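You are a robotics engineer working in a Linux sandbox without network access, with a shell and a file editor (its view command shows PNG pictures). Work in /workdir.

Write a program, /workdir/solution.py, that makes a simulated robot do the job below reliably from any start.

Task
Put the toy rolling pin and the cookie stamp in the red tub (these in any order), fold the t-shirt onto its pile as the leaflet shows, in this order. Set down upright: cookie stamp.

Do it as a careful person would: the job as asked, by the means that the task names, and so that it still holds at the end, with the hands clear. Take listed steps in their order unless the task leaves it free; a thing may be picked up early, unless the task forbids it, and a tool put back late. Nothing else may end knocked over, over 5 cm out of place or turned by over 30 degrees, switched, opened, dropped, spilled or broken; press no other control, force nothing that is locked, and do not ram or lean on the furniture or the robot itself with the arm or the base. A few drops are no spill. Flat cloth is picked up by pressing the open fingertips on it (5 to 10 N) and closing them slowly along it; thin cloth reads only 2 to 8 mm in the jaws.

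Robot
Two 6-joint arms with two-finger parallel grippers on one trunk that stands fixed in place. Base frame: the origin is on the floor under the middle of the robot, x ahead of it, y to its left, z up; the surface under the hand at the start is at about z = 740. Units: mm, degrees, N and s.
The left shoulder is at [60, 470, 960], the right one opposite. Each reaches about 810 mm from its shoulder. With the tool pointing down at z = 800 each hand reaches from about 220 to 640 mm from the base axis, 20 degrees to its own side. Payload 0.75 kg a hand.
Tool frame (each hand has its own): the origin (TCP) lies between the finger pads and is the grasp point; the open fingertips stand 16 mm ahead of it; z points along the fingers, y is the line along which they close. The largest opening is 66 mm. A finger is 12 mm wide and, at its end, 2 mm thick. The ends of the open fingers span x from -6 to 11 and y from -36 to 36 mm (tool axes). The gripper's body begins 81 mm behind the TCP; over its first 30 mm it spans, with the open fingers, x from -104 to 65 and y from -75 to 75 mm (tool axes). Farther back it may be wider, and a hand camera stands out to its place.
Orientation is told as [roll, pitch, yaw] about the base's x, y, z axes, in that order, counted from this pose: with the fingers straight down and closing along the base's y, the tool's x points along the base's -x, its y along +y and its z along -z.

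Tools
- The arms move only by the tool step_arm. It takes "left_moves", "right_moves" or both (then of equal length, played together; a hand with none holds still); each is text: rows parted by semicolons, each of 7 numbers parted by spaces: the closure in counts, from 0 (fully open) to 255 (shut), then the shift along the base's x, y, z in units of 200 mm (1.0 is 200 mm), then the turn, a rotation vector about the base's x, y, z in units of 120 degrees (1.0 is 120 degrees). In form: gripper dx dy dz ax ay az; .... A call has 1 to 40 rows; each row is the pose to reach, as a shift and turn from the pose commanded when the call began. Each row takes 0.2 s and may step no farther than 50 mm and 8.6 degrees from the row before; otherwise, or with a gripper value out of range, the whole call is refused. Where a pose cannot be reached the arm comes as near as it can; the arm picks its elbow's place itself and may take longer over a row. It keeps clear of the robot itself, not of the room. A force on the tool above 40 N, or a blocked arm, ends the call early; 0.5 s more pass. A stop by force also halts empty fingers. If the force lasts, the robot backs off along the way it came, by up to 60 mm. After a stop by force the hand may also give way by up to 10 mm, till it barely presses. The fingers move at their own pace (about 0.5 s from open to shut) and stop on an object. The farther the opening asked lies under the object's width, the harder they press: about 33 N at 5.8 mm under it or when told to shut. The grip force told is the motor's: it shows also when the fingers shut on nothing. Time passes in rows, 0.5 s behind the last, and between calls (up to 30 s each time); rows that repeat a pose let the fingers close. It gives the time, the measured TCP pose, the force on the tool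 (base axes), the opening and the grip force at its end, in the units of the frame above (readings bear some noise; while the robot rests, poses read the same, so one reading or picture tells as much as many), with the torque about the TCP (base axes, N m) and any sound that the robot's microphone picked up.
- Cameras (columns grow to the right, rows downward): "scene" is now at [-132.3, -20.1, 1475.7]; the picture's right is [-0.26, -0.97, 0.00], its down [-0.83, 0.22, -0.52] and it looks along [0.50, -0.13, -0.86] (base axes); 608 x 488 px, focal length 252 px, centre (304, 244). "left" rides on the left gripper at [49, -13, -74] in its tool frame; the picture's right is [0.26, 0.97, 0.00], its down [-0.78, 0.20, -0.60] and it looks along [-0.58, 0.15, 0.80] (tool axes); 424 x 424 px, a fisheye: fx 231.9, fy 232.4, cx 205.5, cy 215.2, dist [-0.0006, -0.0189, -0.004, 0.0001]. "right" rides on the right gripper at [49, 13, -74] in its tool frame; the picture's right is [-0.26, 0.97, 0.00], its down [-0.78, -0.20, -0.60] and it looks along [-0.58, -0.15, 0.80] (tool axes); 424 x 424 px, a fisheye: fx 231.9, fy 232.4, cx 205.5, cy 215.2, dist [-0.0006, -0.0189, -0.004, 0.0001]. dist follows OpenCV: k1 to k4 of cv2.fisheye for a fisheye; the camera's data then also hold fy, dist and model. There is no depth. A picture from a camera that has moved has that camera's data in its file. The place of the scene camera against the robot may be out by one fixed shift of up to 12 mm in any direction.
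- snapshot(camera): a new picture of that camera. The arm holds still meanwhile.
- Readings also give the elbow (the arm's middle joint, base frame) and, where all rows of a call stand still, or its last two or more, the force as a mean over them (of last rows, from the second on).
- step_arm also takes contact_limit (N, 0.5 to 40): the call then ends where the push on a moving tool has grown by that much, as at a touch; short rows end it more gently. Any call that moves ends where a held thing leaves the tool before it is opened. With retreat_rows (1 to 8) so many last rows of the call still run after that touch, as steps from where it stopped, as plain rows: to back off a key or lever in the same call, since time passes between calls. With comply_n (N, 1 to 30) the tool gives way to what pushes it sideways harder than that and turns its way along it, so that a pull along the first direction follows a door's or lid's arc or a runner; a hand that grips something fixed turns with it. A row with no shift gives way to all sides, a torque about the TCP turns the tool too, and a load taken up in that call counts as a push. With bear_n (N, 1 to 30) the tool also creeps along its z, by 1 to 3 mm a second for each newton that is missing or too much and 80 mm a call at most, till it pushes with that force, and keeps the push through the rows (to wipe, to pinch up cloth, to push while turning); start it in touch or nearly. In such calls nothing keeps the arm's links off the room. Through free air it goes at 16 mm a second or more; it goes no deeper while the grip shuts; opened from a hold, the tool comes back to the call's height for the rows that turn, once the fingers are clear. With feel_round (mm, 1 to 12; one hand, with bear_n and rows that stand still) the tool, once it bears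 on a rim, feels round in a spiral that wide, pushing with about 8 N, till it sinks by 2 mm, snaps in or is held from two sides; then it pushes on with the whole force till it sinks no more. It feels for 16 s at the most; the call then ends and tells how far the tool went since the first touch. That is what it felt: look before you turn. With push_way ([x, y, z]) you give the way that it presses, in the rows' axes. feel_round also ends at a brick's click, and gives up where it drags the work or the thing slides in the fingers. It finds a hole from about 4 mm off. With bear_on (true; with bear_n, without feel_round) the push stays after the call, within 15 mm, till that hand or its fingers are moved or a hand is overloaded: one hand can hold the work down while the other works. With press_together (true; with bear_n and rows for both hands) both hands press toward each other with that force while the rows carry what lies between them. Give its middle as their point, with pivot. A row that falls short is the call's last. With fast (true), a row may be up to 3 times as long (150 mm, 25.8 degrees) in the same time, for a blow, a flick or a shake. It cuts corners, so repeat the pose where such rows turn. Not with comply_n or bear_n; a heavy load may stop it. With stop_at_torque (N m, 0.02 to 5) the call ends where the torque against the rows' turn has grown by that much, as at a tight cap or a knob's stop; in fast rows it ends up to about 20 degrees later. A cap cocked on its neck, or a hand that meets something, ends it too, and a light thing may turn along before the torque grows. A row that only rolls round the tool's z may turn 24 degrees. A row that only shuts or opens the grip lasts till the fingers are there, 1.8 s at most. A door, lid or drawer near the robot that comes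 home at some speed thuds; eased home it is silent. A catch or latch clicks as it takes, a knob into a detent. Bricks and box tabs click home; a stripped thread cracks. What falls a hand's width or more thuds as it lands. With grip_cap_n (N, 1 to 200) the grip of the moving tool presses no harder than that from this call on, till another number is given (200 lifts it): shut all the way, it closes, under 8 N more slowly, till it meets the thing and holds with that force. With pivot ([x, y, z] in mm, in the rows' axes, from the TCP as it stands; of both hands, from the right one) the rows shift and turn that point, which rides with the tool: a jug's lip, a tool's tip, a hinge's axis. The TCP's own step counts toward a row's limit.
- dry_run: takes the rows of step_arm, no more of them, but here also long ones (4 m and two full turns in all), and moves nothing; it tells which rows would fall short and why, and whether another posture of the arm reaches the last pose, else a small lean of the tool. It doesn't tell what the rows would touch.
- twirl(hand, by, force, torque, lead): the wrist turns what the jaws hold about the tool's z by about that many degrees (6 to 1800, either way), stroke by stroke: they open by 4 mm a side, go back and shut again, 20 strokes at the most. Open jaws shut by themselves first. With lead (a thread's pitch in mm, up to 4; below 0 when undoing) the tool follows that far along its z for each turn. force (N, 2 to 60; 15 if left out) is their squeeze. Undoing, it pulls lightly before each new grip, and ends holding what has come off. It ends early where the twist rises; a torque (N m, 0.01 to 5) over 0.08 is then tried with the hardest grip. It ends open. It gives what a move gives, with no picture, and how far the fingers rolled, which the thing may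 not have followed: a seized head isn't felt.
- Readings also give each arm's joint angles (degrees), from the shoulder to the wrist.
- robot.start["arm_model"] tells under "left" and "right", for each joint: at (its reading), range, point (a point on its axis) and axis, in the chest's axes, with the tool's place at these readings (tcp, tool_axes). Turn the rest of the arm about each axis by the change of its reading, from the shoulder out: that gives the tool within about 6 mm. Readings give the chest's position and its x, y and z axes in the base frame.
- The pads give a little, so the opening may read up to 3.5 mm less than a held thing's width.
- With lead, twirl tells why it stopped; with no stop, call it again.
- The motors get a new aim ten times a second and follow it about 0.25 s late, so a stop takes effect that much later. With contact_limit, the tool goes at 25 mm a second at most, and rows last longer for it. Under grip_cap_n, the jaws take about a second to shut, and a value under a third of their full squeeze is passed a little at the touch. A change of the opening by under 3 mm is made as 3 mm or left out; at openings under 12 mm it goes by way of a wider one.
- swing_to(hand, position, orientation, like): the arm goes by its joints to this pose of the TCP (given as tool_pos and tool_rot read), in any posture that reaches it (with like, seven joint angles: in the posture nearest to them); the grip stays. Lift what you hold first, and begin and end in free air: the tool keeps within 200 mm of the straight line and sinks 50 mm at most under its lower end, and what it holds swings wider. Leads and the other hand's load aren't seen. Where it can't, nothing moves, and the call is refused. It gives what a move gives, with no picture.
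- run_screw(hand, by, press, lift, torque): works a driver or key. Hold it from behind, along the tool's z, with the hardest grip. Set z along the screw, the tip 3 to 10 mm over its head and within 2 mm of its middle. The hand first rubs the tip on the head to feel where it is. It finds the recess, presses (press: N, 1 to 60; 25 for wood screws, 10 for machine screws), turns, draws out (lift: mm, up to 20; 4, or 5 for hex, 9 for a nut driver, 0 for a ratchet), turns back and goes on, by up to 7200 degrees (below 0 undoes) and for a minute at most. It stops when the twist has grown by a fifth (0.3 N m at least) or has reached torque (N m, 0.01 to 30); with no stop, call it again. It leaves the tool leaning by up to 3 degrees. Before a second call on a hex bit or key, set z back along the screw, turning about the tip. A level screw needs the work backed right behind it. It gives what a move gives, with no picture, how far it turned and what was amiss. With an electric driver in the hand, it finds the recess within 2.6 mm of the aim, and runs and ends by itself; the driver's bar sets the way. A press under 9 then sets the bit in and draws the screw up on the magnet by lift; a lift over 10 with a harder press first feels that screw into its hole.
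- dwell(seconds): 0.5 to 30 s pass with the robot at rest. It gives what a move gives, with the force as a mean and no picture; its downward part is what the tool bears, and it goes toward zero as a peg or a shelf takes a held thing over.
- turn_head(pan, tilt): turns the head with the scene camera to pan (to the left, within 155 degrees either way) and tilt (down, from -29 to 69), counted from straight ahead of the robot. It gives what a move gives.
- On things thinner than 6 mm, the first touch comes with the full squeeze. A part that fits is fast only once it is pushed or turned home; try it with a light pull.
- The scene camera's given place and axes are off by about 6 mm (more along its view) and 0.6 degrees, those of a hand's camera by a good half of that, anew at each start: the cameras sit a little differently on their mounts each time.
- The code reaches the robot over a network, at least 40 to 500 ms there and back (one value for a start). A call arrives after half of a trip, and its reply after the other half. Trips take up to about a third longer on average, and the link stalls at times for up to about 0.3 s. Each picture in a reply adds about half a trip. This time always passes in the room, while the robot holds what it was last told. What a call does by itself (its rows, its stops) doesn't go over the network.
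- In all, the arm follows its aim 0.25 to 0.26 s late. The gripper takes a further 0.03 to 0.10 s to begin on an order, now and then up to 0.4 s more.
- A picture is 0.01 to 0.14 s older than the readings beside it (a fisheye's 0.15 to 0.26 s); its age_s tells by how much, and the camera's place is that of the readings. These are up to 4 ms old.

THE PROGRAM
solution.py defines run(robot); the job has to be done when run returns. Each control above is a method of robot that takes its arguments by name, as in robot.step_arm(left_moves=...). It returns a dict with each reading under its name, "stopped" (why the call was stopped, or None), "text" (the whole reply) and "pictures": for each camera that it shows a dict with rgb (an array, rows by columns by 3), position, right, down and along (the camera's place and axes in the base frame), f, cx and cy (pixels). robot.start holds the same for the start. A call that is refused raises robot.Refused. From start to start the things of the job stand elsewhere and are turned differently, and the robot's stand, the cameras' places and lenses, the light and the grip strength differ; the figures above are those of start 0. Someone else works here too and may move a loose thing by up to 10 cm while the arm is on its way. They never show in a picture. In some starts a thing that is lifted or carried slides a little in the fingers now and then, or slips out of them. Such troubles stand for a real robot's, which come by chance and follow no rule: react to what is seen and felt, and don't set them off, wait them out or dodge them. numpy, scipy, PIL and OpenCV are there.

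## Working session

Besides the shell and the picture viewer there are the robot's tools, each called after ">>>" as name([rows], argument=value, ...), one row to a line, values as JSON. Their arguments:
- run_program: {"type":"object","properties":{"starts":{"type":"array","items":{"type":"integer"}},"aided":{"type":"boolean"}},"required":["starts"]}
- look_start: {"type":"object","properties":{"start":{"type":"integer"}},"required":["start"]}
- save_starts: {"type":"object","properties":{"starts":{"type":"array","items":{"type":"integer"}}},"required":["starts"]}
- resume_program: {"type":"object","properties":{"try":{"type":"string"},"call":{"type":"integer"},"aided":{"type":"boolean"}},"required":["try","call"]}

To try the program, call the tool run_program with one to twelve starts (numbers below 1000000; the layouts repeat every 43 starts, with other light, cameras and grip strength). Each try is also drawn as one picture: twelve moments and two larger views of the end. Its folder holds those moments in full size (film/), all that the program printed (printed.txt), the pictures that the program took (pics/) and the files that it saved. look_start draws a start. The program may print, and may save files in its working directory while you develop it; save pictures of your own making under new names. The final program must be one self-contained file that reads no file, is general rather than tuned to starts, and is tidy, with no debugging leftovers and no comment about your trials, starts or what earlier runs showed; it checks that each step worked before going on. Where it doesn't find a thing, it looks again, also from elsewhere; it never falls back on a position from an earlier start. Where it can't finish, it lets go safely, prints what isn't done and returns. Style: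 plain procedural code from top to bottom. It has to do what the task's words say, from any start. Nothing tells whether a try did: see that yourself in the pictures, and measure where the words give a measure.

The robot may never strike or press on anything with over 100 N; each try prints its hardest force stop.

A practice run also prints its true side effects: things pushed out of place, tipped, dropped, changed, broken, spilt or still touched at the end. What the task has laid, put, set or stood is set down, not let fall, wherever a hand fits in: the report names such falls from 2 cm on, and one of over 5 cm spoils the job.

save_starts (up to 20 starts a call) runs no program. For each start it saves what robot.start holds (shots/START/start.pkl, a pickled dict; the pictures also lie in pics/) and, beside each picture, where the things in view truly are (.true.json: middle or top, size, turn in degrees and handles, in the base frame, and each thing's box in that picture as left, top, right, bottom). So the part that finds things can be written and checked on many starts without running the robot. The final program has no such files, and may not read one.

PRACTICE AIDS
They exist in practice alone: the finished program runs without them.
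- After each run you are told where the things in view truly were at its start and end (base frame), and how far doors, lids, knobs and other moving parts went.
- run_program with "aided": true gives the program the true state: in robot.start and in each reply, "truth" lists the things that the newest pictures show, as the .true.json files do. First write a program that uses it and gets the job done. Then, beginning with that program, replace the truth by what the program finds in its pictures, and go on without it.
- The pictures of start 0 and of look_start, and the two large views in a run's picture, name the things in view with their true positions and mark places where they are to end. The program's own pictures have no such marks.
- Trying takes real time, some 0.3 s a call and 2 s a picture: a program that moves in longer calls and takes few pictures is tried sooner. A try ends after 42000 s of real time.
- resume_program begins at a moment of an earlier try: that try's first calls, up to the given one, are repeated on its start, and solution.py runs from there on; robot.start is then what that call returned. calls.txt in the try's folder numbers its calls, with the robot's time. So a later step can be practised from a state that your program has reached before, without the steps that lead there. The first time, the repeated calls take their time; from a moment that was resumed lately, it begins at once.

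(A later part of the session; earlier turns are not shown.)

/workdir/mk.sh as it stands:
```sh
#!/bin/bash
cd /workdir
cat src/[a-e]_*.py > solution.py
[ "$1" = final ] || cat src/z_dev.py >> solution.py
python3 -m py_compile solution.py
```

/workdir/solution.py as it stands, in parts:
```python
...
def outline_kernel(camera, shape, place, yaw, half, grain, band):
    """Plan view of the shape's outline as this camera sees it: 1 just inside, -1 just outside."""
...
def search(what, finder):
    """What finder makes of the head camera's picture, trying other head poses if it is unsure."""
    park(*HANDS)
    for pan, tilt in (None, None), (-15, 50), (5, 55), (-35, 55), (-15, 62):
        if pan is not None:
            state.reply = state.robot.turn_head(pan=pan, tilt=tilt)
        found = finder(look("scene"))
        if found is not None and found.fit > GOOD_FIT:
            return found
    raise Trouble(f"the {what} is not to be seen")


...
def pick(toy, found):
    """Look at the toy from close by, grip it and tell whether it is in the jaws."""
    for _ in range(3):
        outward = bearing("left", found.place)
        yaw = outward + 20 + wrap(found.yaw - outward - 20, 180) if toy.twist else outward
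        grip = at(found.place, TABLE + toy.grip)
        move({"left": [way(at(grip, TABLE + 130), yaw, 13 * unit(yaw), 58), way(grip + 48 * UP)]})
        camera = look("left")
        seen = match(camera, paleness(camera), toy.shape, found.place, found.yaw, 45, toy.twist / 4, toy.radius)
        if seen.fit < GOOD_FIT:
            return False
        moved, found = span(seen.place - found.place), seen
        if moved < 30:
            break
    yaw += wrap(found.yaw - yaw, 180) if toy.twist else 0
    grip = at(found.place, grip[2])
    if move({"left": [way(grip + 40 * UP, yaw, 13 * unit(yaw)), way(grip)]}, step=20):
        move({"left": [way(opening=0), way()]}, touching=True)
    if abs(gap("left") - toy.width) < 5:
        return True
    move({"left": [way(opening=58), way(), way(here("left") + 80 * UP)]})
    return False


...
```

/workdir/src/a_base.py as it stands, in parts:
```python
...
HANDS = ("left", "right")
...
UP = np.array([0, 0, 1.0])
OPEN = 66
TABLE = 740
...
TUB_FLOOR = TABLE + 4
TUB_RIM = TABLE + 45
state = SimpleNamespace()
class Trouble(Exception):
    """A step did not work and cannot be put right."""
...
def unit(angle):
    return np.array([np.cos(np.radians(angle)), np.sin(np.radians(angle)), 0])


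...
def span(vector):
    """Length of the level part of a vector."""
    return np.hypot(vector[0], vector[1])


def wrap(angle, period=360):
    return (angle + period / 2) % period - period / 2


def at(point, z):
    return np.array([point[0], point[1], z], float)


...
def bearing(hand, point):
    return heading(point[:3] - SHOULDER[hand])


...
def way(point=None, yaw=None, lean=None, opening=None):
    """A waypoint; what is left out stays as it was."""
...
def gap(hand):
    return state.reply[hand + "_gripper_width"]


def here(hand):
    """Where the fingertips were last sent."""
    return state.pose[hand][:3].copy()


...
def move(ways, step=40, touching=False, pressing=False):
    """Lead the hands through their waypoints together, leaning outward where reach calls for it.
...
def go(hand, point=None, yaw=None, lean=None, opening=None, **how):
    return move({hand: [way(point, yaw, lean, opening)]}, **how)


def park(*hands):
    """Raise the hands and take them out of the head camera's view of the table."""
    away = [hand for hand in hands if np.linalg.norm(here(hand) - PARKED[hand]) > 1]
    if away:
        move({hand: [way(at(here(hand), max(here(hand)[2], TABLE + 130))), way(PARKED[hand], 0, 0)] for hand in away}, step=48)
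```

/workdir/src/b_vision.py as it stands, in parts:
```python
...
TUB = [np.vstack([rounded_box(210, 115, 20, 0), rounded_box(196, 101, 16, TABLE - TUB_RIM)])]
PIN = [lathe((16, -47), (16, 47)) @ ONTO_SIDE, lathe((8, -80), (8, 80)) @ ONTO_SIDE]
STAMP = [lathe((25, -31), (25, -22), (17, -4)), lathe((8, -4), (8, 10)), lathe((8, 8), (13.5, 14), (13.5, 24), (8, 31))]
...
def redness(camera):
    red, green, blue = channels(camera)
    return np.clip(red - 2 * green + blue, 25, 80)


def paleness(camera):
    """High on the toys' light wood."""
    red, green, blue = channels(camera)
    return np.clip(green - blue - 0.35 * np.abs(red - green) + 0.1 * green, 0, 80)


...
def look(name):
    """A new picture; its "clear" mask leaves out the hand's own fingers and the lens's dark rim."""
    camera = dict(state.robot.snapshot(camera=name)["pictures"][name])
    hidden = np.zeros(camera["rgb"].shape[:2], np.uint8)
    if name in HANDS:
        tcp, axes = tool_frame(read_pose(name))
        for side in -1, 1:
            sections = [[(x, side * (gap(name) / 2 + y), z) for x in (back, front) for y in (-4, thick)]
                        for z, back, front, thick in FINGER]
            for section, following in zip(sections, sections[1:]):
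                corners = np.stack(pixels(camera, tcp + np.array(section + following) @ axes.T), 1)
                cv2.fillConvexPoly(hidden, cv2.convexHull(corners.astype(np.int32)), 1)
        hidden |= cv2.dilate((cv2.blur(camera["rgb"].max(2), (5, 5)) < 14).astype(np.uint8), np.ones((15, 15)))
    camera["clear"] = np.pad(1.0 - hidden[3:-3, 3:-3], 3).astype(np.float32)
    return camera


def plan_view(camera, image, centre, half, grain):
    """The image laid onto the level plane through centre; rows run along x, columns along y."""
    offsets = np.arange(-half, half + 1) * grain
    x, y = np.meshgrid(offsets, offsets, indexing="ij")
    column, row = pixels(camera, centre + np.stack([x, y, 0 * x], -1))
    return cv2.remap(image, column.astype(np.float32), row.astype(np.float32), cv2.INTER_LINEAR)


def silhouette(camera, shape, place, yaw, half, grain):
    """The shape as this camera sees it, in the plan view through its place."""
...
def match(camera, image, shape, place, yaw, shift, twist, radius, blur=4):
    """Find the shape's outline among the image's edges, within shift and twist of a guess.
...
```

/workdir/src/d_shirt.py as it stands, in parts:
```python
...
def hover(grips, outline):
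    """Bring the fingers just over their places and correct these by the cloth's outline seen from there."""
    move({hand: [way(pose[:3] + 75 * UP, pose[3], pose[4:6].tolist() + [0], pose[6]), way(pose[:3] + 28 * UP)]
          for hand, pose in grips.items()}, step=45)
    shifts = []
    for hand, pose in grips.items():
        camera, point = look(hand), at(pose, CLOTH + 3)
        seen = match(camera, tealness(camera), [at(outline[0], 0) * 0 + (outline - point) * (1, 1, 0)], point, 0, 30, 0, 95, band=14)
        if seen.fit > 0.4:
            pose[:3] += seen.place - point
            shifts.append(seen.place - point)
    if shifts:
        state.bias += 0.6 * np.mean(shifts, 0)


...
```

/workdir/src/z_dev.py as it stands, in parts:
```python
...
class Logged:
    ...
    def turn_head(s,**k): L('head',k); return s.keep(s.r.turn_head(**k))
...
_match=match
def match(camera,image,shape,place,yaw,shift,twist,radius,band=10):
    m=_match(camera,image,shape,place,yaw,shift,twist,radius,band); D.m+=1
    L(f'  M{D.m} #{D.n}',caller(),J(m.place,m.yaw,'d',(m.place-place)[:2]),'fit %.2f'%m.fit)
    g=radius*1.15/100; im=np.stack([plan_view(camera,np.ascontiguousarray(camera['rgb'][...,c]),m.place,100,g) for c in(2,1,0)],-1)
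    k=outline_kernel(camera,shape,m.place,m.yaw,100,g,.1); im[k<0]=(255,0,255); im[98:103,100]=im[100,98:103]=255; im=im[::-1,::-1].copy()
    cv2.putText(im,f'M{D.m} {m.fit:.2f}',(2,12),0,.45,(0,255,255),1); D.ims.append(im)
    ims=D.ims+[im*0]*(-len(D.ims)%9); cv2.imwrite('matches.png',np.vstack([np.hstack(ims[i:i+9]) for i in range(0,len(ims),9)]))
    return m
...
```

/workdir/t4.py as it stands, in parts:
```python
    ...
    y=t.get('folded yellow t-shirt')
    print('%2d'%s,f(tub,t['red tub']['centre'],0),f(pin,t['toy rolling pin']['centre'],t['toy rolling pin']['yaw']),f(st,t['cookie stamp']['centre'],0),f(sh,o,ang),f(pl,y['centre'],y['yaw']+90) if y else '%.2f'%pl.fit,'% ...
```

View /workdir/v/a.png

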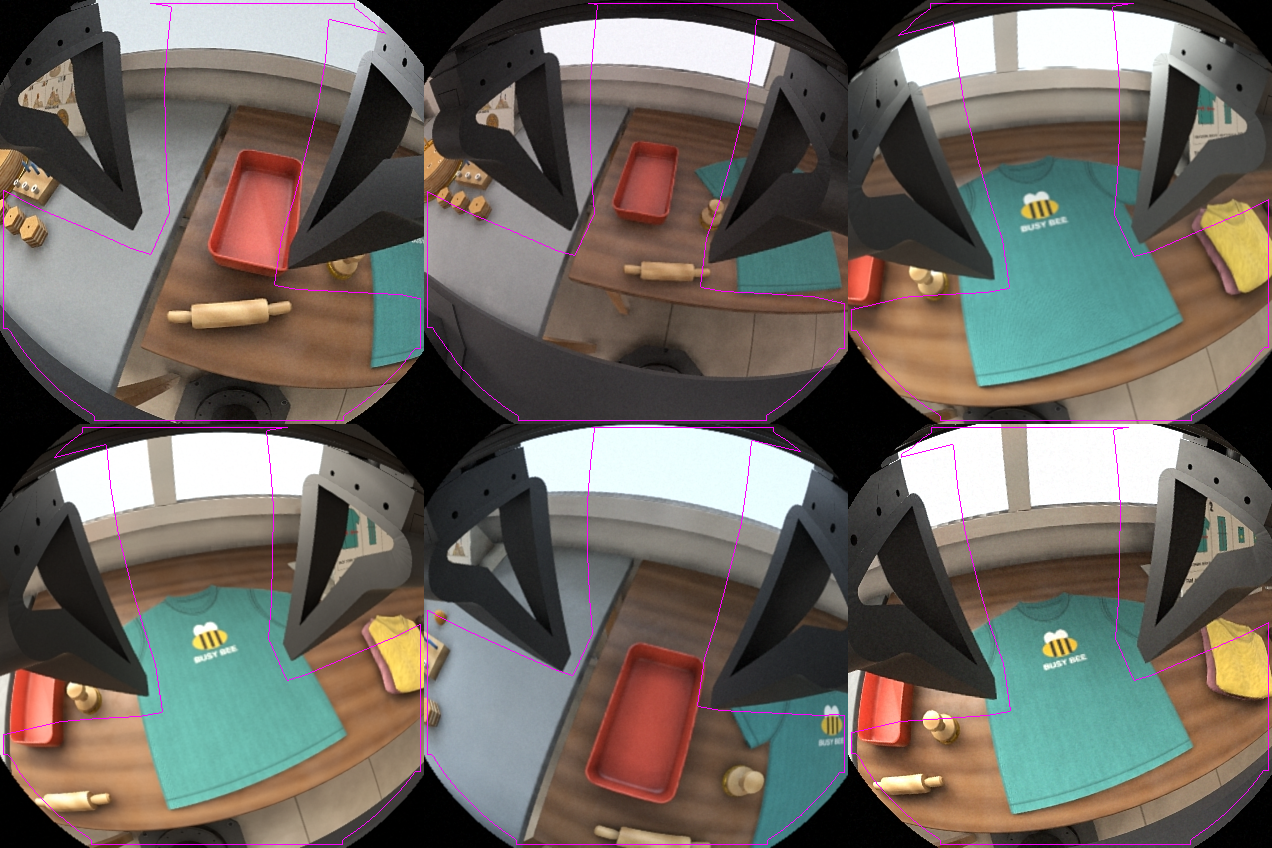

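```bash
cd /workdir; sed -i 's/^FINGER = .*/FINGER = ((20, -9, 13, 5), (0, -13, 17, 12), (-20, -17, 21, 22), (-40, -22, 28, 38), (-55, -28, 34, 52), (-70, -34, 38, 58))/; s/for y in (-4, thick)/for y in (-3, thick)/' src/b_vision.py
sed -i 's/, 0, 30, 0, 95, band=14)/, 0, 30, 0, 95, blur=5)/; s/\[at(outline\[0\], 0) \* 0 + (outline - point) \* (1, 1, 0)\]/[(outline - point) * (1, 1, 0)]/' src/d_shirt.py
python3 - <<'E'
s=open('src/z_dev.py').read()
s=s.replace("radius,band=10):","radius,blur=4):").replace("twist,radius,band)","twist,radius,blur)")
s=s.replace("k=outline_kernel(camera,shape,m.place,m.yaw,100,g,.1); im[k<0]=(255,0,255);","k=silhouette(camera,shape,m.place,m.yaw,100,g); im[plan_view(camera,camera['clear'],m.place,100,g)<.5]//=2; im[cv2.dilate(k,np.ones((3,3)))>k]=(255,0,255);")
open('src/z_dev.py','w').write(s)
E
cat > src/c_toys.py <<'E'
# ---------------------------------------------------------------- toys
# middle, grip and carry are heights over the toy's foot and the table; spot is its place in the tub.

TOYS = {
    "cookie stamp": SimpleNamespace(shape=STAMP, middle=31, grip=32, carry=56, width=27, radius=70, twist=0, spot=(-66, 18, 0)),
    "rolling pin": SimpleNamespace(shape=PIN, middle=16, grip=7, carry=78, width=31, radius=100, twist=90, spot=(6, -15, 4)),
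}
GOOD_FIT = 0.6


def search(what, finder):
    """What finder makes of the head camera's picture, trying other head poses while it is unsure."""
    park(*HANDS)
    for pan, tilt in (None, None), (-15, 50), (5, 55), (-35, 55), (-15, 62):
        if pan is not None:
            state.reply = state.robot.turn_head(pan=pan, tilt=tilt)
        found = finder(look("scene"))
        if found is not None and found.fit > GOOD_FIT:
            return found
    raise Trouble(f"the {what} is not to be seen")


def find_tub():
    return search("red tub", lambda camera: match(camera, redness(camera), TUB, at((500, 150), TUB_RIM), 0, 300, 90, 150))


def find_toy(name, tub):
    toy, middle = TOYS[name], at(tub.place - (60, 60, 0), TABLE + TOYS[name].middle)
    return search(name, lambda camera: match(camera, paleness(camera), toy.shape, middle, 0, 240, toy.twist, toy.radius))


def close_on(hand, width):
    """Shut the jaws on a thing this wide and tell whether it is between them."""
    for _ in range(2):
        if move({hand: [way(opening=width + 8), way(opening=width - 2), way(opening=0), way()]}, touching=True):
            break
    return abs(gap(hand) - width) < 5


def pick(toy, found, opening):
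    """Look at the toy from close by, grip it and tell whether it is in the jaws."""
    for _ in range(3):
        outward = bearing("left", found.place)
        yaw = outward + 20 + wrap(found.yaw - outward - 20, 180) if toy.twist else outward
        grip = found.place + (toy.grip - toy.middle) * UP
        over = grip + 50 * UP - 15 * unit(yaw)
        move({"left": [way(at(over, TABLE + 130), yaw, 10 * unit(yaw), opening), way(over)]})
        camera = look("left")
        seen = match(camera, paleness(camera), toy.shape, found.place, found.yaw, 45, toy.twist / 4, toy.radius)
        if seen.fit < GOOD_FIT:
            return False
        moved, found = span(seen.place - found.place), seen
        if moved < 20:
            break
    yaw += wrap(found.yaw - yaw, 180) if toy.twist else 0
    grip = at(found.place, grip[2])
    if move({"left": [way(grip + 40 * UP, yaw, 13 * unit(yaw)), way(grip)]}, step=20) and close_on("left", toy.width):
        return True
    move({"left": [way(opening=opening), way(), way(here("left") + 80 * UP)]})
    return False


def spot_in(tub, toy):
    along, across, yaw = toy.spot
    return at(tub.place + along * unit(tub.yaw) + across * unit(tub.yaw + 90), TUB_FLOOR + toy.middle), tub.yaw + yaw


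def set_in_tub(toy, tub):
    """Carry the held toy to the tub and set it down there; false if it was lost on the way."""
    height = TABLE + toy.carry + toy.grip
    move({"left": [way(at(here("left"), height))]}, step=30)
    for _ in range(3):
        spot, yaw = spot_in(tub, toy)
        yaw = yaw if toy.twist else tub.yaw - 25
        if gap("left") > toy.width - 8:
            go("left", at(spot - (toy.spot[0] + 85) * unit(tub.yaw), height), yaw, 10 * unit(yaw), step=30)
        if gap("left") < toy.width - 8:
            return False
        camera, expected = look("left"), tub
        tub = match(camera, redness(camera), TUB, tub.place, tub.yaw, 40, 10, 150)
        if tub.fit < GOOD_FIT:
            tub = match(camera, redness(camera), TUB, expected.place, expected.yaw, 130, 40, 150)
        if span(tub.place - expected.place) < 30:
            break
    spot, yaw = spot_in(tub, toy)
    if toy.twist:
        held = match(camera, paleness(camera), toy.shape, here("left") + (toy.middle - toy.grip) * UP, yaw, 40, 0, toy.radius)
        spot -= ((held.place - here("left")) @ unit(yaw) if held.fit > GOOD_FIT else 0) * unit(yaw)
    else:
        yaw = bearing("left", spot)
    low = at(spot, TUB_FLOOR + toy.grip - 2)
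    arrived = move({"left": [way(at(low, height), yaw, 13 * unit(yaw)), way(low + 12 * UP)]}, step=20)
    arrived = arrived and go("left", low, step=5, touching=True) and gap("left") > toy.width - 8
    move({"left": [way(opening=toy.width + 11), way(), way(at(here("left"), TUB_RIM + 50))]}, step=25)
    return arrived


def look_in_tub(tub):
    """The toys that are seen in the tub from above, each with how far it is from its spot."""
    go("left", at(tub.place - 40 * unit(tub.yaw), TUB_RIM + 105), tub.yaw, 0, OPEN)
    camera = look("left")
    tub, inside = match(camera, redness(camera), TUB, tub.place, tub.yaw, 130, 20, 150), {}
    for name, toy in TOYS.items():
        spot, yaw = spot_in(tub, toy)
        seen = match(camera, paleness(camera), toy.shape, spot, yaw, 45, toy.twist / 4, toy.radius)
        seen.astray = abs((seen.place - spot) @ unit(tub.yaw))
        if seen.fit > GOOD_FIT:
            inside[name] = seen
    return inside


def put_toys_in_tub():
    done, inside = set(), {}
    for _ in range(8):
        name = next(name for name in TOYS if name not in done)
        toy, tub = TOYS[name], find_tub()
        found, opening = (inside[name], toy.width + 14) if name in inside else (find_toy(name, tub), 58)
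        if pick(toy, found, opening) and set_in_tub(toy, tub):
            done.add(name)
        inside = look_in_tub(tub)
        done = {name for name in done if name in inside and inside[name].astray < 20}
        if len(done) == len(TOYS):
            return
    raise Trouble("the toys could not be set in the tub")


E
./mk.sh
mkdir -p q; base="put_toys_in_tub(); tub=find_tub(); s=find_flat_shirt(); front=s.point(0,0)[0]; s=slide_within_reach(s); turn_down_first_side(s,tub,front); view('first');"
i=0; for v in "P.update(f=.5,inset=14,dy=27,ws=36,cs=45)" "P.update(f=.5,inset=8,dy=27,ws=40,cs=35)" "P.update(f=.75,inset=14,dy=27,ws=36,cs=45)" "P.update(point=(8,-24),dy=-63,ws=40,cs=35)" "P.update(point=(-32,-50),dy=0,ws=32,cs=55)" "P.update(f=.7,inset=18,dy=0,ws=32,cs=45)"; do i=$((i+1)); echo "$v; $base fold_second_side(); view('second')" > q/j$i; done; ls q
```

```text
j1
j2
j3
j4
j5
j6
```

>>> run_program(starts=[1,13,21,15,11,19], aided=true)

```text
start 1: the program ran to its end; ended at 120 s after 67 calls; force stops 0; side effects: none; picture: runs/021_start1/film.png
truly, at the start (base frame, mm): toy rolling pin middle [272.0, 189.0, 756.0], turned -98.0 degrees; kid tub top [455.0, 260.0, 744.0], turned -90.0 degrees; cookie stamp middle [387.0, 145.0, 771.0], turned -105.0 degrees; teal t-shirt middle [455.0, -90.0, 742.0], its own corners (two of the hem, then the upper outer ends) [[237.0, 43.0, 742.0], [264.0, -257.0, 743.0], [576.0, -310.0, 743.0], [536.0, 149.0, 743.0]], the middle of its top edge [634.0, -74.0, 742.0], 100% lying open; red tub middle [455.0, 260.0, 762.0], turned -90.0 degrees
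truly, at the end (base frame, mm): toy rolling pin middle [463.0, 244.0, 760.0], turned 5.0 degrees; kid tub top [455.0, 260.0, 744.0], turned -90.0 degrees; cookie stamp middle [391.0, 278.0, 775.0], turned -92.0 degrees; teal t-shirt middle [382.0, -39.0, 748.0], its own corners (two of the hem, then the upper outer ends) [[360.0, 148.0, 746.0], [487.0, 157.0, 742.0], [425.0, -79.0, 765.0], [421.0, -131.0, 747.0]], the middle of its top edge [400.0, -195.0, 742.0], 58% lying open; jam tart middle [315.0, -665.0, 750.0], turned -90.0 degrees; chocolate brownie middle [405.0, -665.0, 751.0], turned -95.0 degrees; honey bun middle [315.0, -750.0, 752.0], turned -90.0 degrees; folded yellow t-shirt middle [383.0, -456.0, 770.0], turned -81.0 degrees; cake square middle [405.0, -750.0, 752.0], turned -86.0 degrees; folded pink t-shirt middle [388.0, -447.0, 750.0], turned -83.0 degrees; hexagon cake middle [295.0, 660.0, 758.0], turned -90.0 degrees; red tub middle [455.0, 260.0, 762.0], turned -90.0 degrees; white pastry box inner wall middle [390.0, -852.0, 741.0], turned to 0.0 degrees (shut 90.0, open 0.0); white pastry box wall top middle [390.0, -879.0, 741.0], turned to -0.0 degrees (shut 90.0, open 0.0); birthday candle middle [424.0, 720.0, 775.0], turned -90.0 degrees; white pastry box right front ear middle [284.0, -906.0, 741.0], turned to -0.0 degrees (shut 90.0, open 0.0)
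truly, parts that move: white pastry box inner wall turns from 90 (shut) to 0 (open) degrees: 0 at the start, 0 to 0 on the way, 0 at the end; white pastry box wall top turns from 90 (shut) to 0 (open) degrees: -0 at the start, -0 to -0 on the way, -0 at the end; white pastry box right front ear turns from 90 (shut) to 0 (open) degrees: -0 at the start, -0 to -0 on the way, -0 at the end; white pastry box front wall turns from 90 (shut) to 0 (open) degrees: -0 at the start, -0 to -0 on the way, -0 at the end

start 13: the program ran to its end; ended at 131 s after 73 calls; force stops 1, the hardest at 40 N; side effects: none; picture: runs/021_start13/film.png
truly, at the start (base frame, mm): toy rolling pin middle [327.0, 151.0, 756.0], turned 67.0 degrees; kid tub top [505.0, 110.0, 744.0], turned -90.0 degrees; cookie stamp middle [442.0, -51.0, 771.0], turned -58.0 degrees; teal t-shirt middle [505.0, -239.0, 742.0], its own corners (two of the hem, then the upper outer ends) [[287.0, -107.0, 742.0], [314.0, -407.0, 743.0], [626.0, -460.0, 743.0], [586.0, -1.0, 743.0]], the middle of its top edge [684.0, -224.0, 742.0], 100% lying open; red tub middle [505.0, 110.0, 762.0], turned -90.0 degrees; folded yellow t-shirt middle [399.0, -598.0, 770.0], turned -88.0 degrees; folded pink t-shirt middle [405.0, -593.0, 750.0], turned -91.0 degrees
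truly, at the end (base frame, mm): toy rolling pin middle [501.0, 103.0, 760.0], turned -168.0 degrees; kid tub top [498.0, 120.0, 744.0], turned -94.0 degrees; cookie stamp middle [430.0, 119.0, 775.0], turned -60.0 degrees; teal t-shirt middle [410.0, -170.0, 749.0], its own corners (two of the hem, then the upper outer ends) [[378.0, 3.0, 750.0], [490.0, 12.0, 742.0], [427.0, -198.0, 753.0], [409.0, -290.0, 754.0]], the middle of its top edge [466.0, -336.0, 742.0], 54% lying open; folded yellow t-shirt middle [399.0, -598.0, 770.0], turned -88.0 degrees; hexagon cake middle [345.0, 510.0, 758.0], turned -90.0 degrees; folded pink t-shirt middle [405.0, -593.0, 750.0], turned -91.0 degrees; hexagon cake middle [345.0, 600.0, 758.0], turned -90.0 degrees; jam tart middle [365.0, -815.0, 750.0], turned -90.0 degrees; low wooden block middle [450.0, 620.0, 753.0], turned -90.0 degrees; chocolate brownie middle [455.0, -815.0, 751.0], turned -95.0 degrees; honey bun middle [365.0, -900.0, 752.0], turned -90.0 degrees; cake square middle [455.0, -900.0, 752.0], turned -86.0 degrees; t-shirt leaflet middle [683.0, -751.0, 873.0], turned -82.0 degrees; red tub middle [498.0, 120.0, 762.0], turned -94.0 degrees

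start 21: the program ran to its end; ended at 148 s after 80 calls; force stops 0; side effects: none; picture: runs/021_start21/film.png
truly, at the start (base frame, mm): toy rolling pin middle [382.0, 135.0, 756.0], turned -76.0 degrees; kid tub top [555.0, 110.0, 744.0], turned -90.0 degrees; cookie stamp middle [438.0, 4.0, 771.0], turned -82.0 degrees; teal t-shirt middle [555.0, -239.0, 742.0], its own corners (two of the hem, then the upper outer ends) [[337.0, -107.0, 742.0], [364.0, -407.0, 743.0], [676.0, -460.0, 743.0], [636.0, -1.0, 743.0]], the middle of its top edge [734.0, -224.0, 742.0], 100% lying open; red tub middle [555.0, 110.0, 762.0], turned -90.0 degrees
truly, at the end (base frame, mm): toy rolling pin middle [560.0, 97.0, 760.0], turned 6.0 degrees; kid tub top [554.0, 111.0, 744.0], turned -90.0 degrees; cookie stamp middle [493.0, 131.0, 775.0], turned -69.0 degrees; teal t-shirt middle [446.0, -187.0, 748.0], its own corners (two of the hem, then the upper outer ends) [[407.0, -17.0, 748.0], [503.0, 25.0, 754.0], [501.0, -202.0, 767.0], [475.0, -282.0, 747.0]], the middle of its top edge [473.0, -361.0, 742.0], 60% lying open; hexagon cake middle [395.0, 510.0, 758.0], turned -90.0 degrees; folded yellow t-shirt middle [495.0, -591.0, 770.0], turned -112.0 degrees; hexagon cake middle [395.0, 600.0, 758.0], turned -90.0 degrees; folded pink t-shirt middle [498.0, -588.0, 750.0], turned -115.0 degrees; jam tart middle [415.0, -815.0, 750.0], turned -90.0 degrees; low wooden block middle [500.0, 620.0, 753.0], turned -90.0 degrees; chocolate brownie middle [505.0, -815.0, 751.0], turned -95.0 degrees; honey bun middle [415.0, -900.0, 752.0], turned -90.0 degrees; cake square middle [505.0, -900.0, 752.0], turned -86.0 degrees

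start 15: the program ran to its end; ended at 79 s after 53 calls; force stops 0; side effects: kid tee is still touched; picture: runs/021_start15/film.png
truly, at the start (base frame, mm): toy rolling pin middle [323.0, 146.0, 756.0], turned -106.0 degrees; kid tub top [505.0, 210.0, 744.0], turned -90.0 degrees; cookie stamp middle [461.0, 61.0, 771.0], turned -70.0 degrees; teal t-shirt middle [505.0, -140.0, 742.0], its own corners (two of the hem, then the upper outer ends) [[287.0, -7.0, 742.0], [314.0, -307.0, 743.0], [626.0, -360.0, 743.0], [586.0, 99.0, 743.0]], the middle of its top edge [684.0, -124.0, 742.0], 100% lying open; red tub middle [505.0, 210.0, 762.0], turned -90.0 degrees; folded yellow t-shirt middle [399.0, -442.0, 770.0], turned -89.0 degrees; folded pink t-shirt middle [405.0, -437.0, 750.0], turned -91.0 degrees
truly, at the end (base frame, mm): toy rolling pin middle [510.0, 190.0, 760.0], turned 3.0 degrees; kid tub top [507.0, 204.0, 744.0], turned -90.0 degrees; cookie stamp middle [436.0, 228.0, 775.0], turned -58.0 degrees; teal t-shirt middle [470.0, -132.0, 744.0], its own corners (two of the hem, then the upper outer ends) [[251.0, -43.0, 749.0], [282.0, -297.0, 742.0], [596.0, -347.0, 743.0], [535.0, 104.0, 743.0]], the middle of its top edge [651.0, -110.0, 742.0], 100% lying open; red tub middle [507.0, 204.0, 762.0], turned -90.0 degrees; folded pink t-shirt middle [405.0, -437.0, 750.0], turned -91.0 degrees; folded yellow t-shirt middle [399.0, -442.0, 770.0], turned -89.0 degrees
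truly, parts that move: white pastry box inner wall turns from 90 (shut) to 0 (open) degrees: 0 at the start, 0 to 0 on the way, 0 at the end; white pastry box right front ear turns from 90 (shut) to 0 (open) degrees: -0 at the start, -0 to -0 on the way, -0 at the end; white pastry box wall top turns from 90 (shut) to 0 (open) degrees: -0 at the start, -0 to -0 on the way, -0 at the end; white pastry box front wall turns from 90 (shut) to 0 (open) degrees: -0 at the start, -0 to -0 on the way, -0 at the end
TROUBLE the t-shirt could not be pinched

start 11: the program ran to its end; ended at 83 s after 59 calls; force stops 0; side effects: kid tee is still touched; picture: runs/021_start11/film.png
truly, at the start (base frame, mm): toy rolling pin middle [354.0, 167.0, 756.0], turned -96.0 degrees; kid tub top [555.0, 160.0, 744.0], turned -90.0 degrees; cookie stamp middle [430.0, 37.0, 771.0], turned -104.0 degrees; teal t-shirt middle [555.0, -189.0, 742.0], its own corners (two of the hem, then the upper outer ends) [[337.0, -57.0, 742.0], [364.0, -357.0, 743.0], [676.0, -410.0, 743.0], [635.0, 49.0, 743.0]], the middle of its top edge [734.0, -174.0, 742.0], 100% lying open; red tub middle [555.0, 160.0, 762.0], turned -90.0 degrees
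truly, at the end (base frame, mm): toy rolling pin middle [562.0, 156.0, 760.0], turned 5.0 degrees; kid tub top [555.0, 163.0, 744.0], turned -91.0 degrees; cookie stamp middle [496.0, 188.0, 775.0], turned -90.0 degrees; teal t-shirt middle [461.0, -131.0, 743.0], its own corners (two of the hem, then the upper outer ends) [[256.0, -24.0, 742.0], [289.0, -257.0, 695.0], [557.0, -360.0, 743.0], [555.0, 94.0, 743.0]], the middle of its top edge [642.0, -132.0, 742.0], 97% lying open; red tub middle [555.0, 163.0, 762.0], turned -91.0 degrees
TROUBLE the t-shirt could not be pinched

start 19: the program ran to its end; ended at 148 s after 84 calls; force stops 0; side effects: none; picture: runs/021_start19/film.png
truly, at the start (base frame, mm): toy rolling pin middle [284.0, 159.0, 756.0], turned -68.0 degrees; kid tub top [455.0, 160.0, 744.0], turned -90.0 degrees; cookie stamp middle [306.0, -7.0, 771.0], turned -73.0 degrees; teal t-shirt middle [455.0, -190.0, 742.0], its own corners (two of the hem, then the upper outer ends) [[237.0, -57.0, 742.0], [264.0, -357.0, 743.0], [576.0, -410.0, 743.0], [536.0, 49.0, 743.0]], the middle of its top edge [634.0, -174.0, 742.0], 100% lying open; red tub middle [455.0, 160.0, 762.0], turned -90.0 degrees
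truly, at the end (base frame, mm): toy rolling pin middle [284.0, 159.0, 756.0], turned -68.0 degrees; kid tub top [455.0, 160.0, 744.0], turned -90.0 degrees; cookie stamp middle [302.0, -74.0, 771.0], turned 52.0 degrees; teal t-shirt middle [455.0, -191.0, 743.0], its own corners (two of the hem, then the upper outer ends) [[261.0, -74.0, 742.0], [263.0, -356.0, 743.0], [576.0, -410.0, 743.0], [532.0, 48.0, 743.0]], the middle of its top edge [634.0, -174.0, 742.0], 100% lying open; red tub middle [455.0, 160.0, 762.0], turned -90.0 degrees; folded yellow t-shirt middle [384.0, -552.0, 770.0], turned -67.0 degrees; folded pink t-shirt middle [386.0, -541.0, 750.0], turned -69.0 degrees; jam tart middle [315.0, -765.0, 750.0], turned -90.0 degrees; chocolate brownie middle [405.0, -765.0, 751.0], turned -95.0 degrees; honey bun middle [315.0, -850.0, 752.0], turned -90.0 degrees; cake square middle [405.0, -850.0, 752.0], turned -86.0 degrees; t-shirt leaflet middle [668.0, -669.0, 873.0], turned -89.0 degrees; white pastry box inner wall middle [390.0, -952.0, 741.0], turned to 0.0 degrees (shut 90.0, open 0.0); hexagon cake middle [295.0, 560.0, 758.0], turned -90.0 degrees; white pastry box wall top middle [390.0, -979.0, 741.0], turned to -0.0 degrees (shut 90.0, open 0.0)
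truly, parts that move: white pastry box inner wall turns from 90 (shut) to 0 (open) degrees: 0 at the start, 0 to 0 on the way, 0 at the end; white pastry box wall top turns from 90 (shut) to 0 (open) degrees: -0 at the start, -0 to -0 on the way, -0 at the end
TROUBLE the toys could not be set in the tub
```

```bash
cd /workdir; cut -c1-125 runs/021_start19/log.txt | sed -n 4,24p; echo; for s in 15 11; do tail -14 runs/021_start$s/log.txt | cut -c1-135; done; grep -h '!' runs/021_start{1,13,21}/log.txt | cut -c1-180; python3 - <<'E'
from dev import *
cv2.imwrite('v/a.png',np.vstack([cv2.imread(f'runs/021_start{s}/matches.png')[a:b] for s,a,b in ((19,0,201),(15,201,603),(21,201,804))]))
E
```

```text
#1 3 [2] park<search l [300,440,980,0,0,0] e [-1,-1,-4] F [6,0,1] w 66.0 q [8,-20,0,124,0,77,8] 
#1 3 [2] park<search r [300,-620,980,0,0,0] e [-2,-3,-5] F [-5,3,-3] w 66.0 q [-32,-12,0,117,0,76,-32] 
  M1 #2 search<find_tub [455,166,785] 0 d [-45,16] fit 0.91
  M2 #3 search<find_toy [310,1,771] 0 d [-85,-105] fit 0.74
#4 8 [7] pick<put_toys_in_tub l [303,15,822,-62,5,-9] e [-1,2,1] F [1,-1,3] w 57.0 q [62,33,0,85,0,53,0] 
  M3 #5 pick<put_toys_in_tub [308,3,771] 0 d [-2,2] fit 0.85
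#6 10 [9] pick<put_toys_in_tub l [308,3,772,-62,6,-11] e [0,1,0] F [0,-1,2] w 57.0 q [62,39,0,86,-1,43,0] 
#7 12 [18] close_on<pick l [308,3,772,-62,6,-11] e [-1,0,-2] F [0,1,-1] w 0.0 q [62,39,0,86,0,42,0] !! stopped in row 4 (left
#8 14 [19] close_on<pick l [307,4,770,-62,6,-11] e [0,0,0] F [1,-1,1] w 0.0 q [62,39,0,86,-1,42,1] 
#9 16 [21] pick<put_toys_in_tub l [307,4,850,-62,6,-11] e [2,-4,6] F [0,-1,-4] w 57.8 q [62,31,0,82,-1,53,1] 
#10 19 [22] look_in_tub<put_toys_in_tub l [415,166,890,0,0,0] e [2,2,-2] F [0,1,-4] w 63.8 q [40,25,0,85,0,69,40] 
  M4 #11 look_in_tub<put_toys_in_tub [453,170,785] 3 d [-2,4] fit 0.94
  M5 #11 look_in_tub<put_toys_in_tub [429,185,775] 3 d [43,0] fit 0.00
  M6 #11 look_in_tub<put_toys_in_tub [453,108,760] 13 d [-6,-48] fit 0.03
#12 22 [25] park<search l [300,440,980,0,0,0] e [-2,-3,1] F [6,-1,1] w 63.8 q [8,-22,0,124,0,77,8] 
  M7 #13 search<find_tub [455,168,785] 1 d [-45,18] fit 0.93
  M8 #14 search<find_toy [305,-18,771] 0 d [-90,-126] fit 0.81
#15 27 [30] pick<put_toys_in_tub l [298,-5,822,-63,4,-9] e [-2,7,0] F [1,-1,2] w 56.8 q [63,35,0,83,0,53,0] 
  M9 #16 pick<put_toys_in_tub [304,-15,771] 0 d [-1,3] fit 0.84
#17 29 [32] pick<put_toys_in_tub l [304,-15,772,-63,6,-12] e [0,1,-1] F [0,0,2] w 56.8 q [63,41,0,82,0,44,0] 
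#18 31 [46] close_on<pick l [304,-15,772,-63,6,-12] e [-1,0,-4] F [-1,3,2] w 0.0 q [63,42,0,82,0,44,0] 

  !> right hand out of reach, approached as far as the arm can: row 1 (row 1: the arm would meet the other arm; short by 18.0 mm and 0.
#48 74 [376] pinch<turn_down_first_side r [589,-29,770,12,34,7] e [1,0,1] F [0,1,1] w 0.0 q [46,65,0,43,-27,46,48] 
  !> right hand out of reach, approached as far as the arm can: row 1 (row 1: the arm would meet the other arm; short by 6.0 mm and 0.0
#49 75 [399] pinch<turn_down_first_side r [578,-22,767,12,34,7] e [11,-7,3] F [0,0,2] w 40.0 q [46,65,0,43,-27,46,47] 
  !> right hand out of reach, approached as far as the arm can: row 1 (row 1: the arm would meet the other arm; short by 7.0 mm and 0.0
#50 76 [413] press<pinch r [578,-22,742,13,34,7] e [11,-7,27] F [-1,0,2] w 40.0 q [46,65,0,43,-27,46,47] 
  !> right hand out of reach, approached as far as the arm can: row 1 (row 1: the arm would meet the other arm; short by 16.0 mm and 1.
#51 77 [427] pinch<turn_down_first_side r [589,-29,761,13,34,7] e [0,0,8] F [-1,0,1] w 40.0 q [46,65,0,43,-27,46,47] 
  !> right hand out of reach, approached as far as the arm can: row 1 (row 1: the arm would meet the other arm; short by 18.0 mm and 0.
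#52 78 [449] pinch<turn_down_first_side r [589,-29,769,13,34,7] e [1,0,0] F [1,2,1] w 0.0 q [46,65,0,43,-27,46,47] 
  !> right hand out of reach, approached as far as the arm can: row 1 (row 1: the arm would meet the other arm; short by 6.0 mm and 0.0
#53 79 [462] pinch<turn_down_first_side r [578,-22,767,13,34,7] e [10,-8,2] F [-6,-6,1] w 40.0 q [46,65,0,43,-27,46,47] 
  !> right hand out of reach, approached as far as the arm can: row 1 (row 1: the arm would meet the other arm; short by 6.0 mm and 0.0
TROUBLE the t-shirt could not be pinched
  !> right hand out of reach, approached as far as the arm can: row 1 (row 1: the arm would meet the other arm; short by 16.0 mm and 0.
#54 78 [502] pinch<turn_down_first_side r [563,-35,748,9,35,5] e [0,0,0] F [8,8,-4] w 0.0 q [48,62,0,52,-33,43,58] 
  !> right hand out of reach, approached as far as the arm can: row 1 (row 1: the arm would meet the other arm; short by 6.0 mm and 0.0
#55 79 [528] pinch<turn_down_first_side r [567,-32,767,9,35,5] e [-4,-2,-18] F [9,8,-5] w 40.0 q [48,62,0,52,-33,43,58] 
  !> right hand out of reach, approached as far as the arm can: row 1 (row 1: the arm would meet the other arm; short by 7.0 mm and 0.0
#56 80 [552] press<pinch r [567,-32,742,9,35,5] e [-1,1,19] F [-6,-8,1] w 40.0 q [48,62,0,51,-32,44,57] 
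  !> right hand out of reach, approached as far as the arm can: row 3 (row 3: the arm would meet the other arm; short by 16.0 mm and 1.
#57 81 [566] pinch<turn_down_first_side r [567,-31,752,9,35,5] e [0,0,9] F [-5,-5,1] w 40.0 q [48,62,0,51,-32,44,57] 
  !> right hand out of reach, approached as far as the arm can: row 1 (row 1: the arm would meet the other arm; short by 18.0 mm and 0.
#58 82 [585] pinch<turn_down_first_side r [567,-31,761,9,35,5] e [1,0,0] F [-2,-1,0] w 0.0 q [48,62,0,50,-32,44,57] 
  !> right hand out of reach, approached as far as the arm can: row 1 (row 1: the arm would meet the other arm; short by 6.0 mm and 0.0
#59 83 [603] pinch<turn_down_first_side r [567,-32,767,9,35,5] e [0,1,-5] F [-1,-2,0] w 40.0 q [48,62,0,50,-32,44,57] 
  !> right hand out of reach, approached as far as the arm can: row 1 (row 1: the arm would meet the other arm; short by 6.0 mm and 0.0
TROUBLE the t-shirt could not be pinched
#62 106 [772] press<pinch l [442,11,738,-88,0,-4] e [31,17,34] F [6,-6,4] w 44.2 q [46,61,0,41,2,72,-43] !! stopped in row 4 (left hand): the force on the tool passed its limit at 
#62 106 [772] press<pinch r [601,-203,739,141,14,-11] e [1,18,45] F [-12,-8,0] w 41.4 q [34,61,0,41,-18,72,-102] !! stopped in row 4 (left hand): the force on the tool passed its l
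  !> right hand out of reach, approached as far as the arm can: row 6 (row 6: the arm would meet the other arm; short by 5.0 mm and 0.0 degrees)
  !> right hand out of reach, approached as far as the arm can: row 1 (row 1: the arm would meet the other arm; short by 14.0 mm and 0.0 degrees)
  !> right hand out of reach, approached as far as the arm can: row 1 (row 1: the arm would meet the other arm; short by 6.0 mm and 0.0 degrees)
  !> right hand out of reach, approached as far as the arm can: row 1 (row 1: the arm would meet the other arm; short by 6.0 mm and 0.0 degrees)
  !> right hand out of reach, approached as far as the arm can: row 3 (row 3: the arm would meet the other arm; short by 20.0 mm and 1.0 degrees)
  !> right hand out of reach, approached as far as the arm can: row 1 (row 1: the arm would meet the other arm; short by 17.0 mm and 0.0 degrees)
  !> right hand out of reach, approached as far as the arm can: row 1 (row 1: the arm would meet the other arm; short by 7.0 mm and 0.0 degrees)
  ! short carry<turn_down_first_side left -6 [690,-20,1077,-96,66,-52,0]
  ! wrist carry<turn_down_first_side left [-38,55,1,6,57,579] [684,-20,1061,-96,66,-51,0]
  ! wrist carry<fold_second_side right [41,34,-102,25,43,366] [481,-223,756,93,42,2,0]
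  ! wrist let_go<fold_second_side right [41,34,-102,25,43,366] [481,-223,756,93,42,2,26]
```

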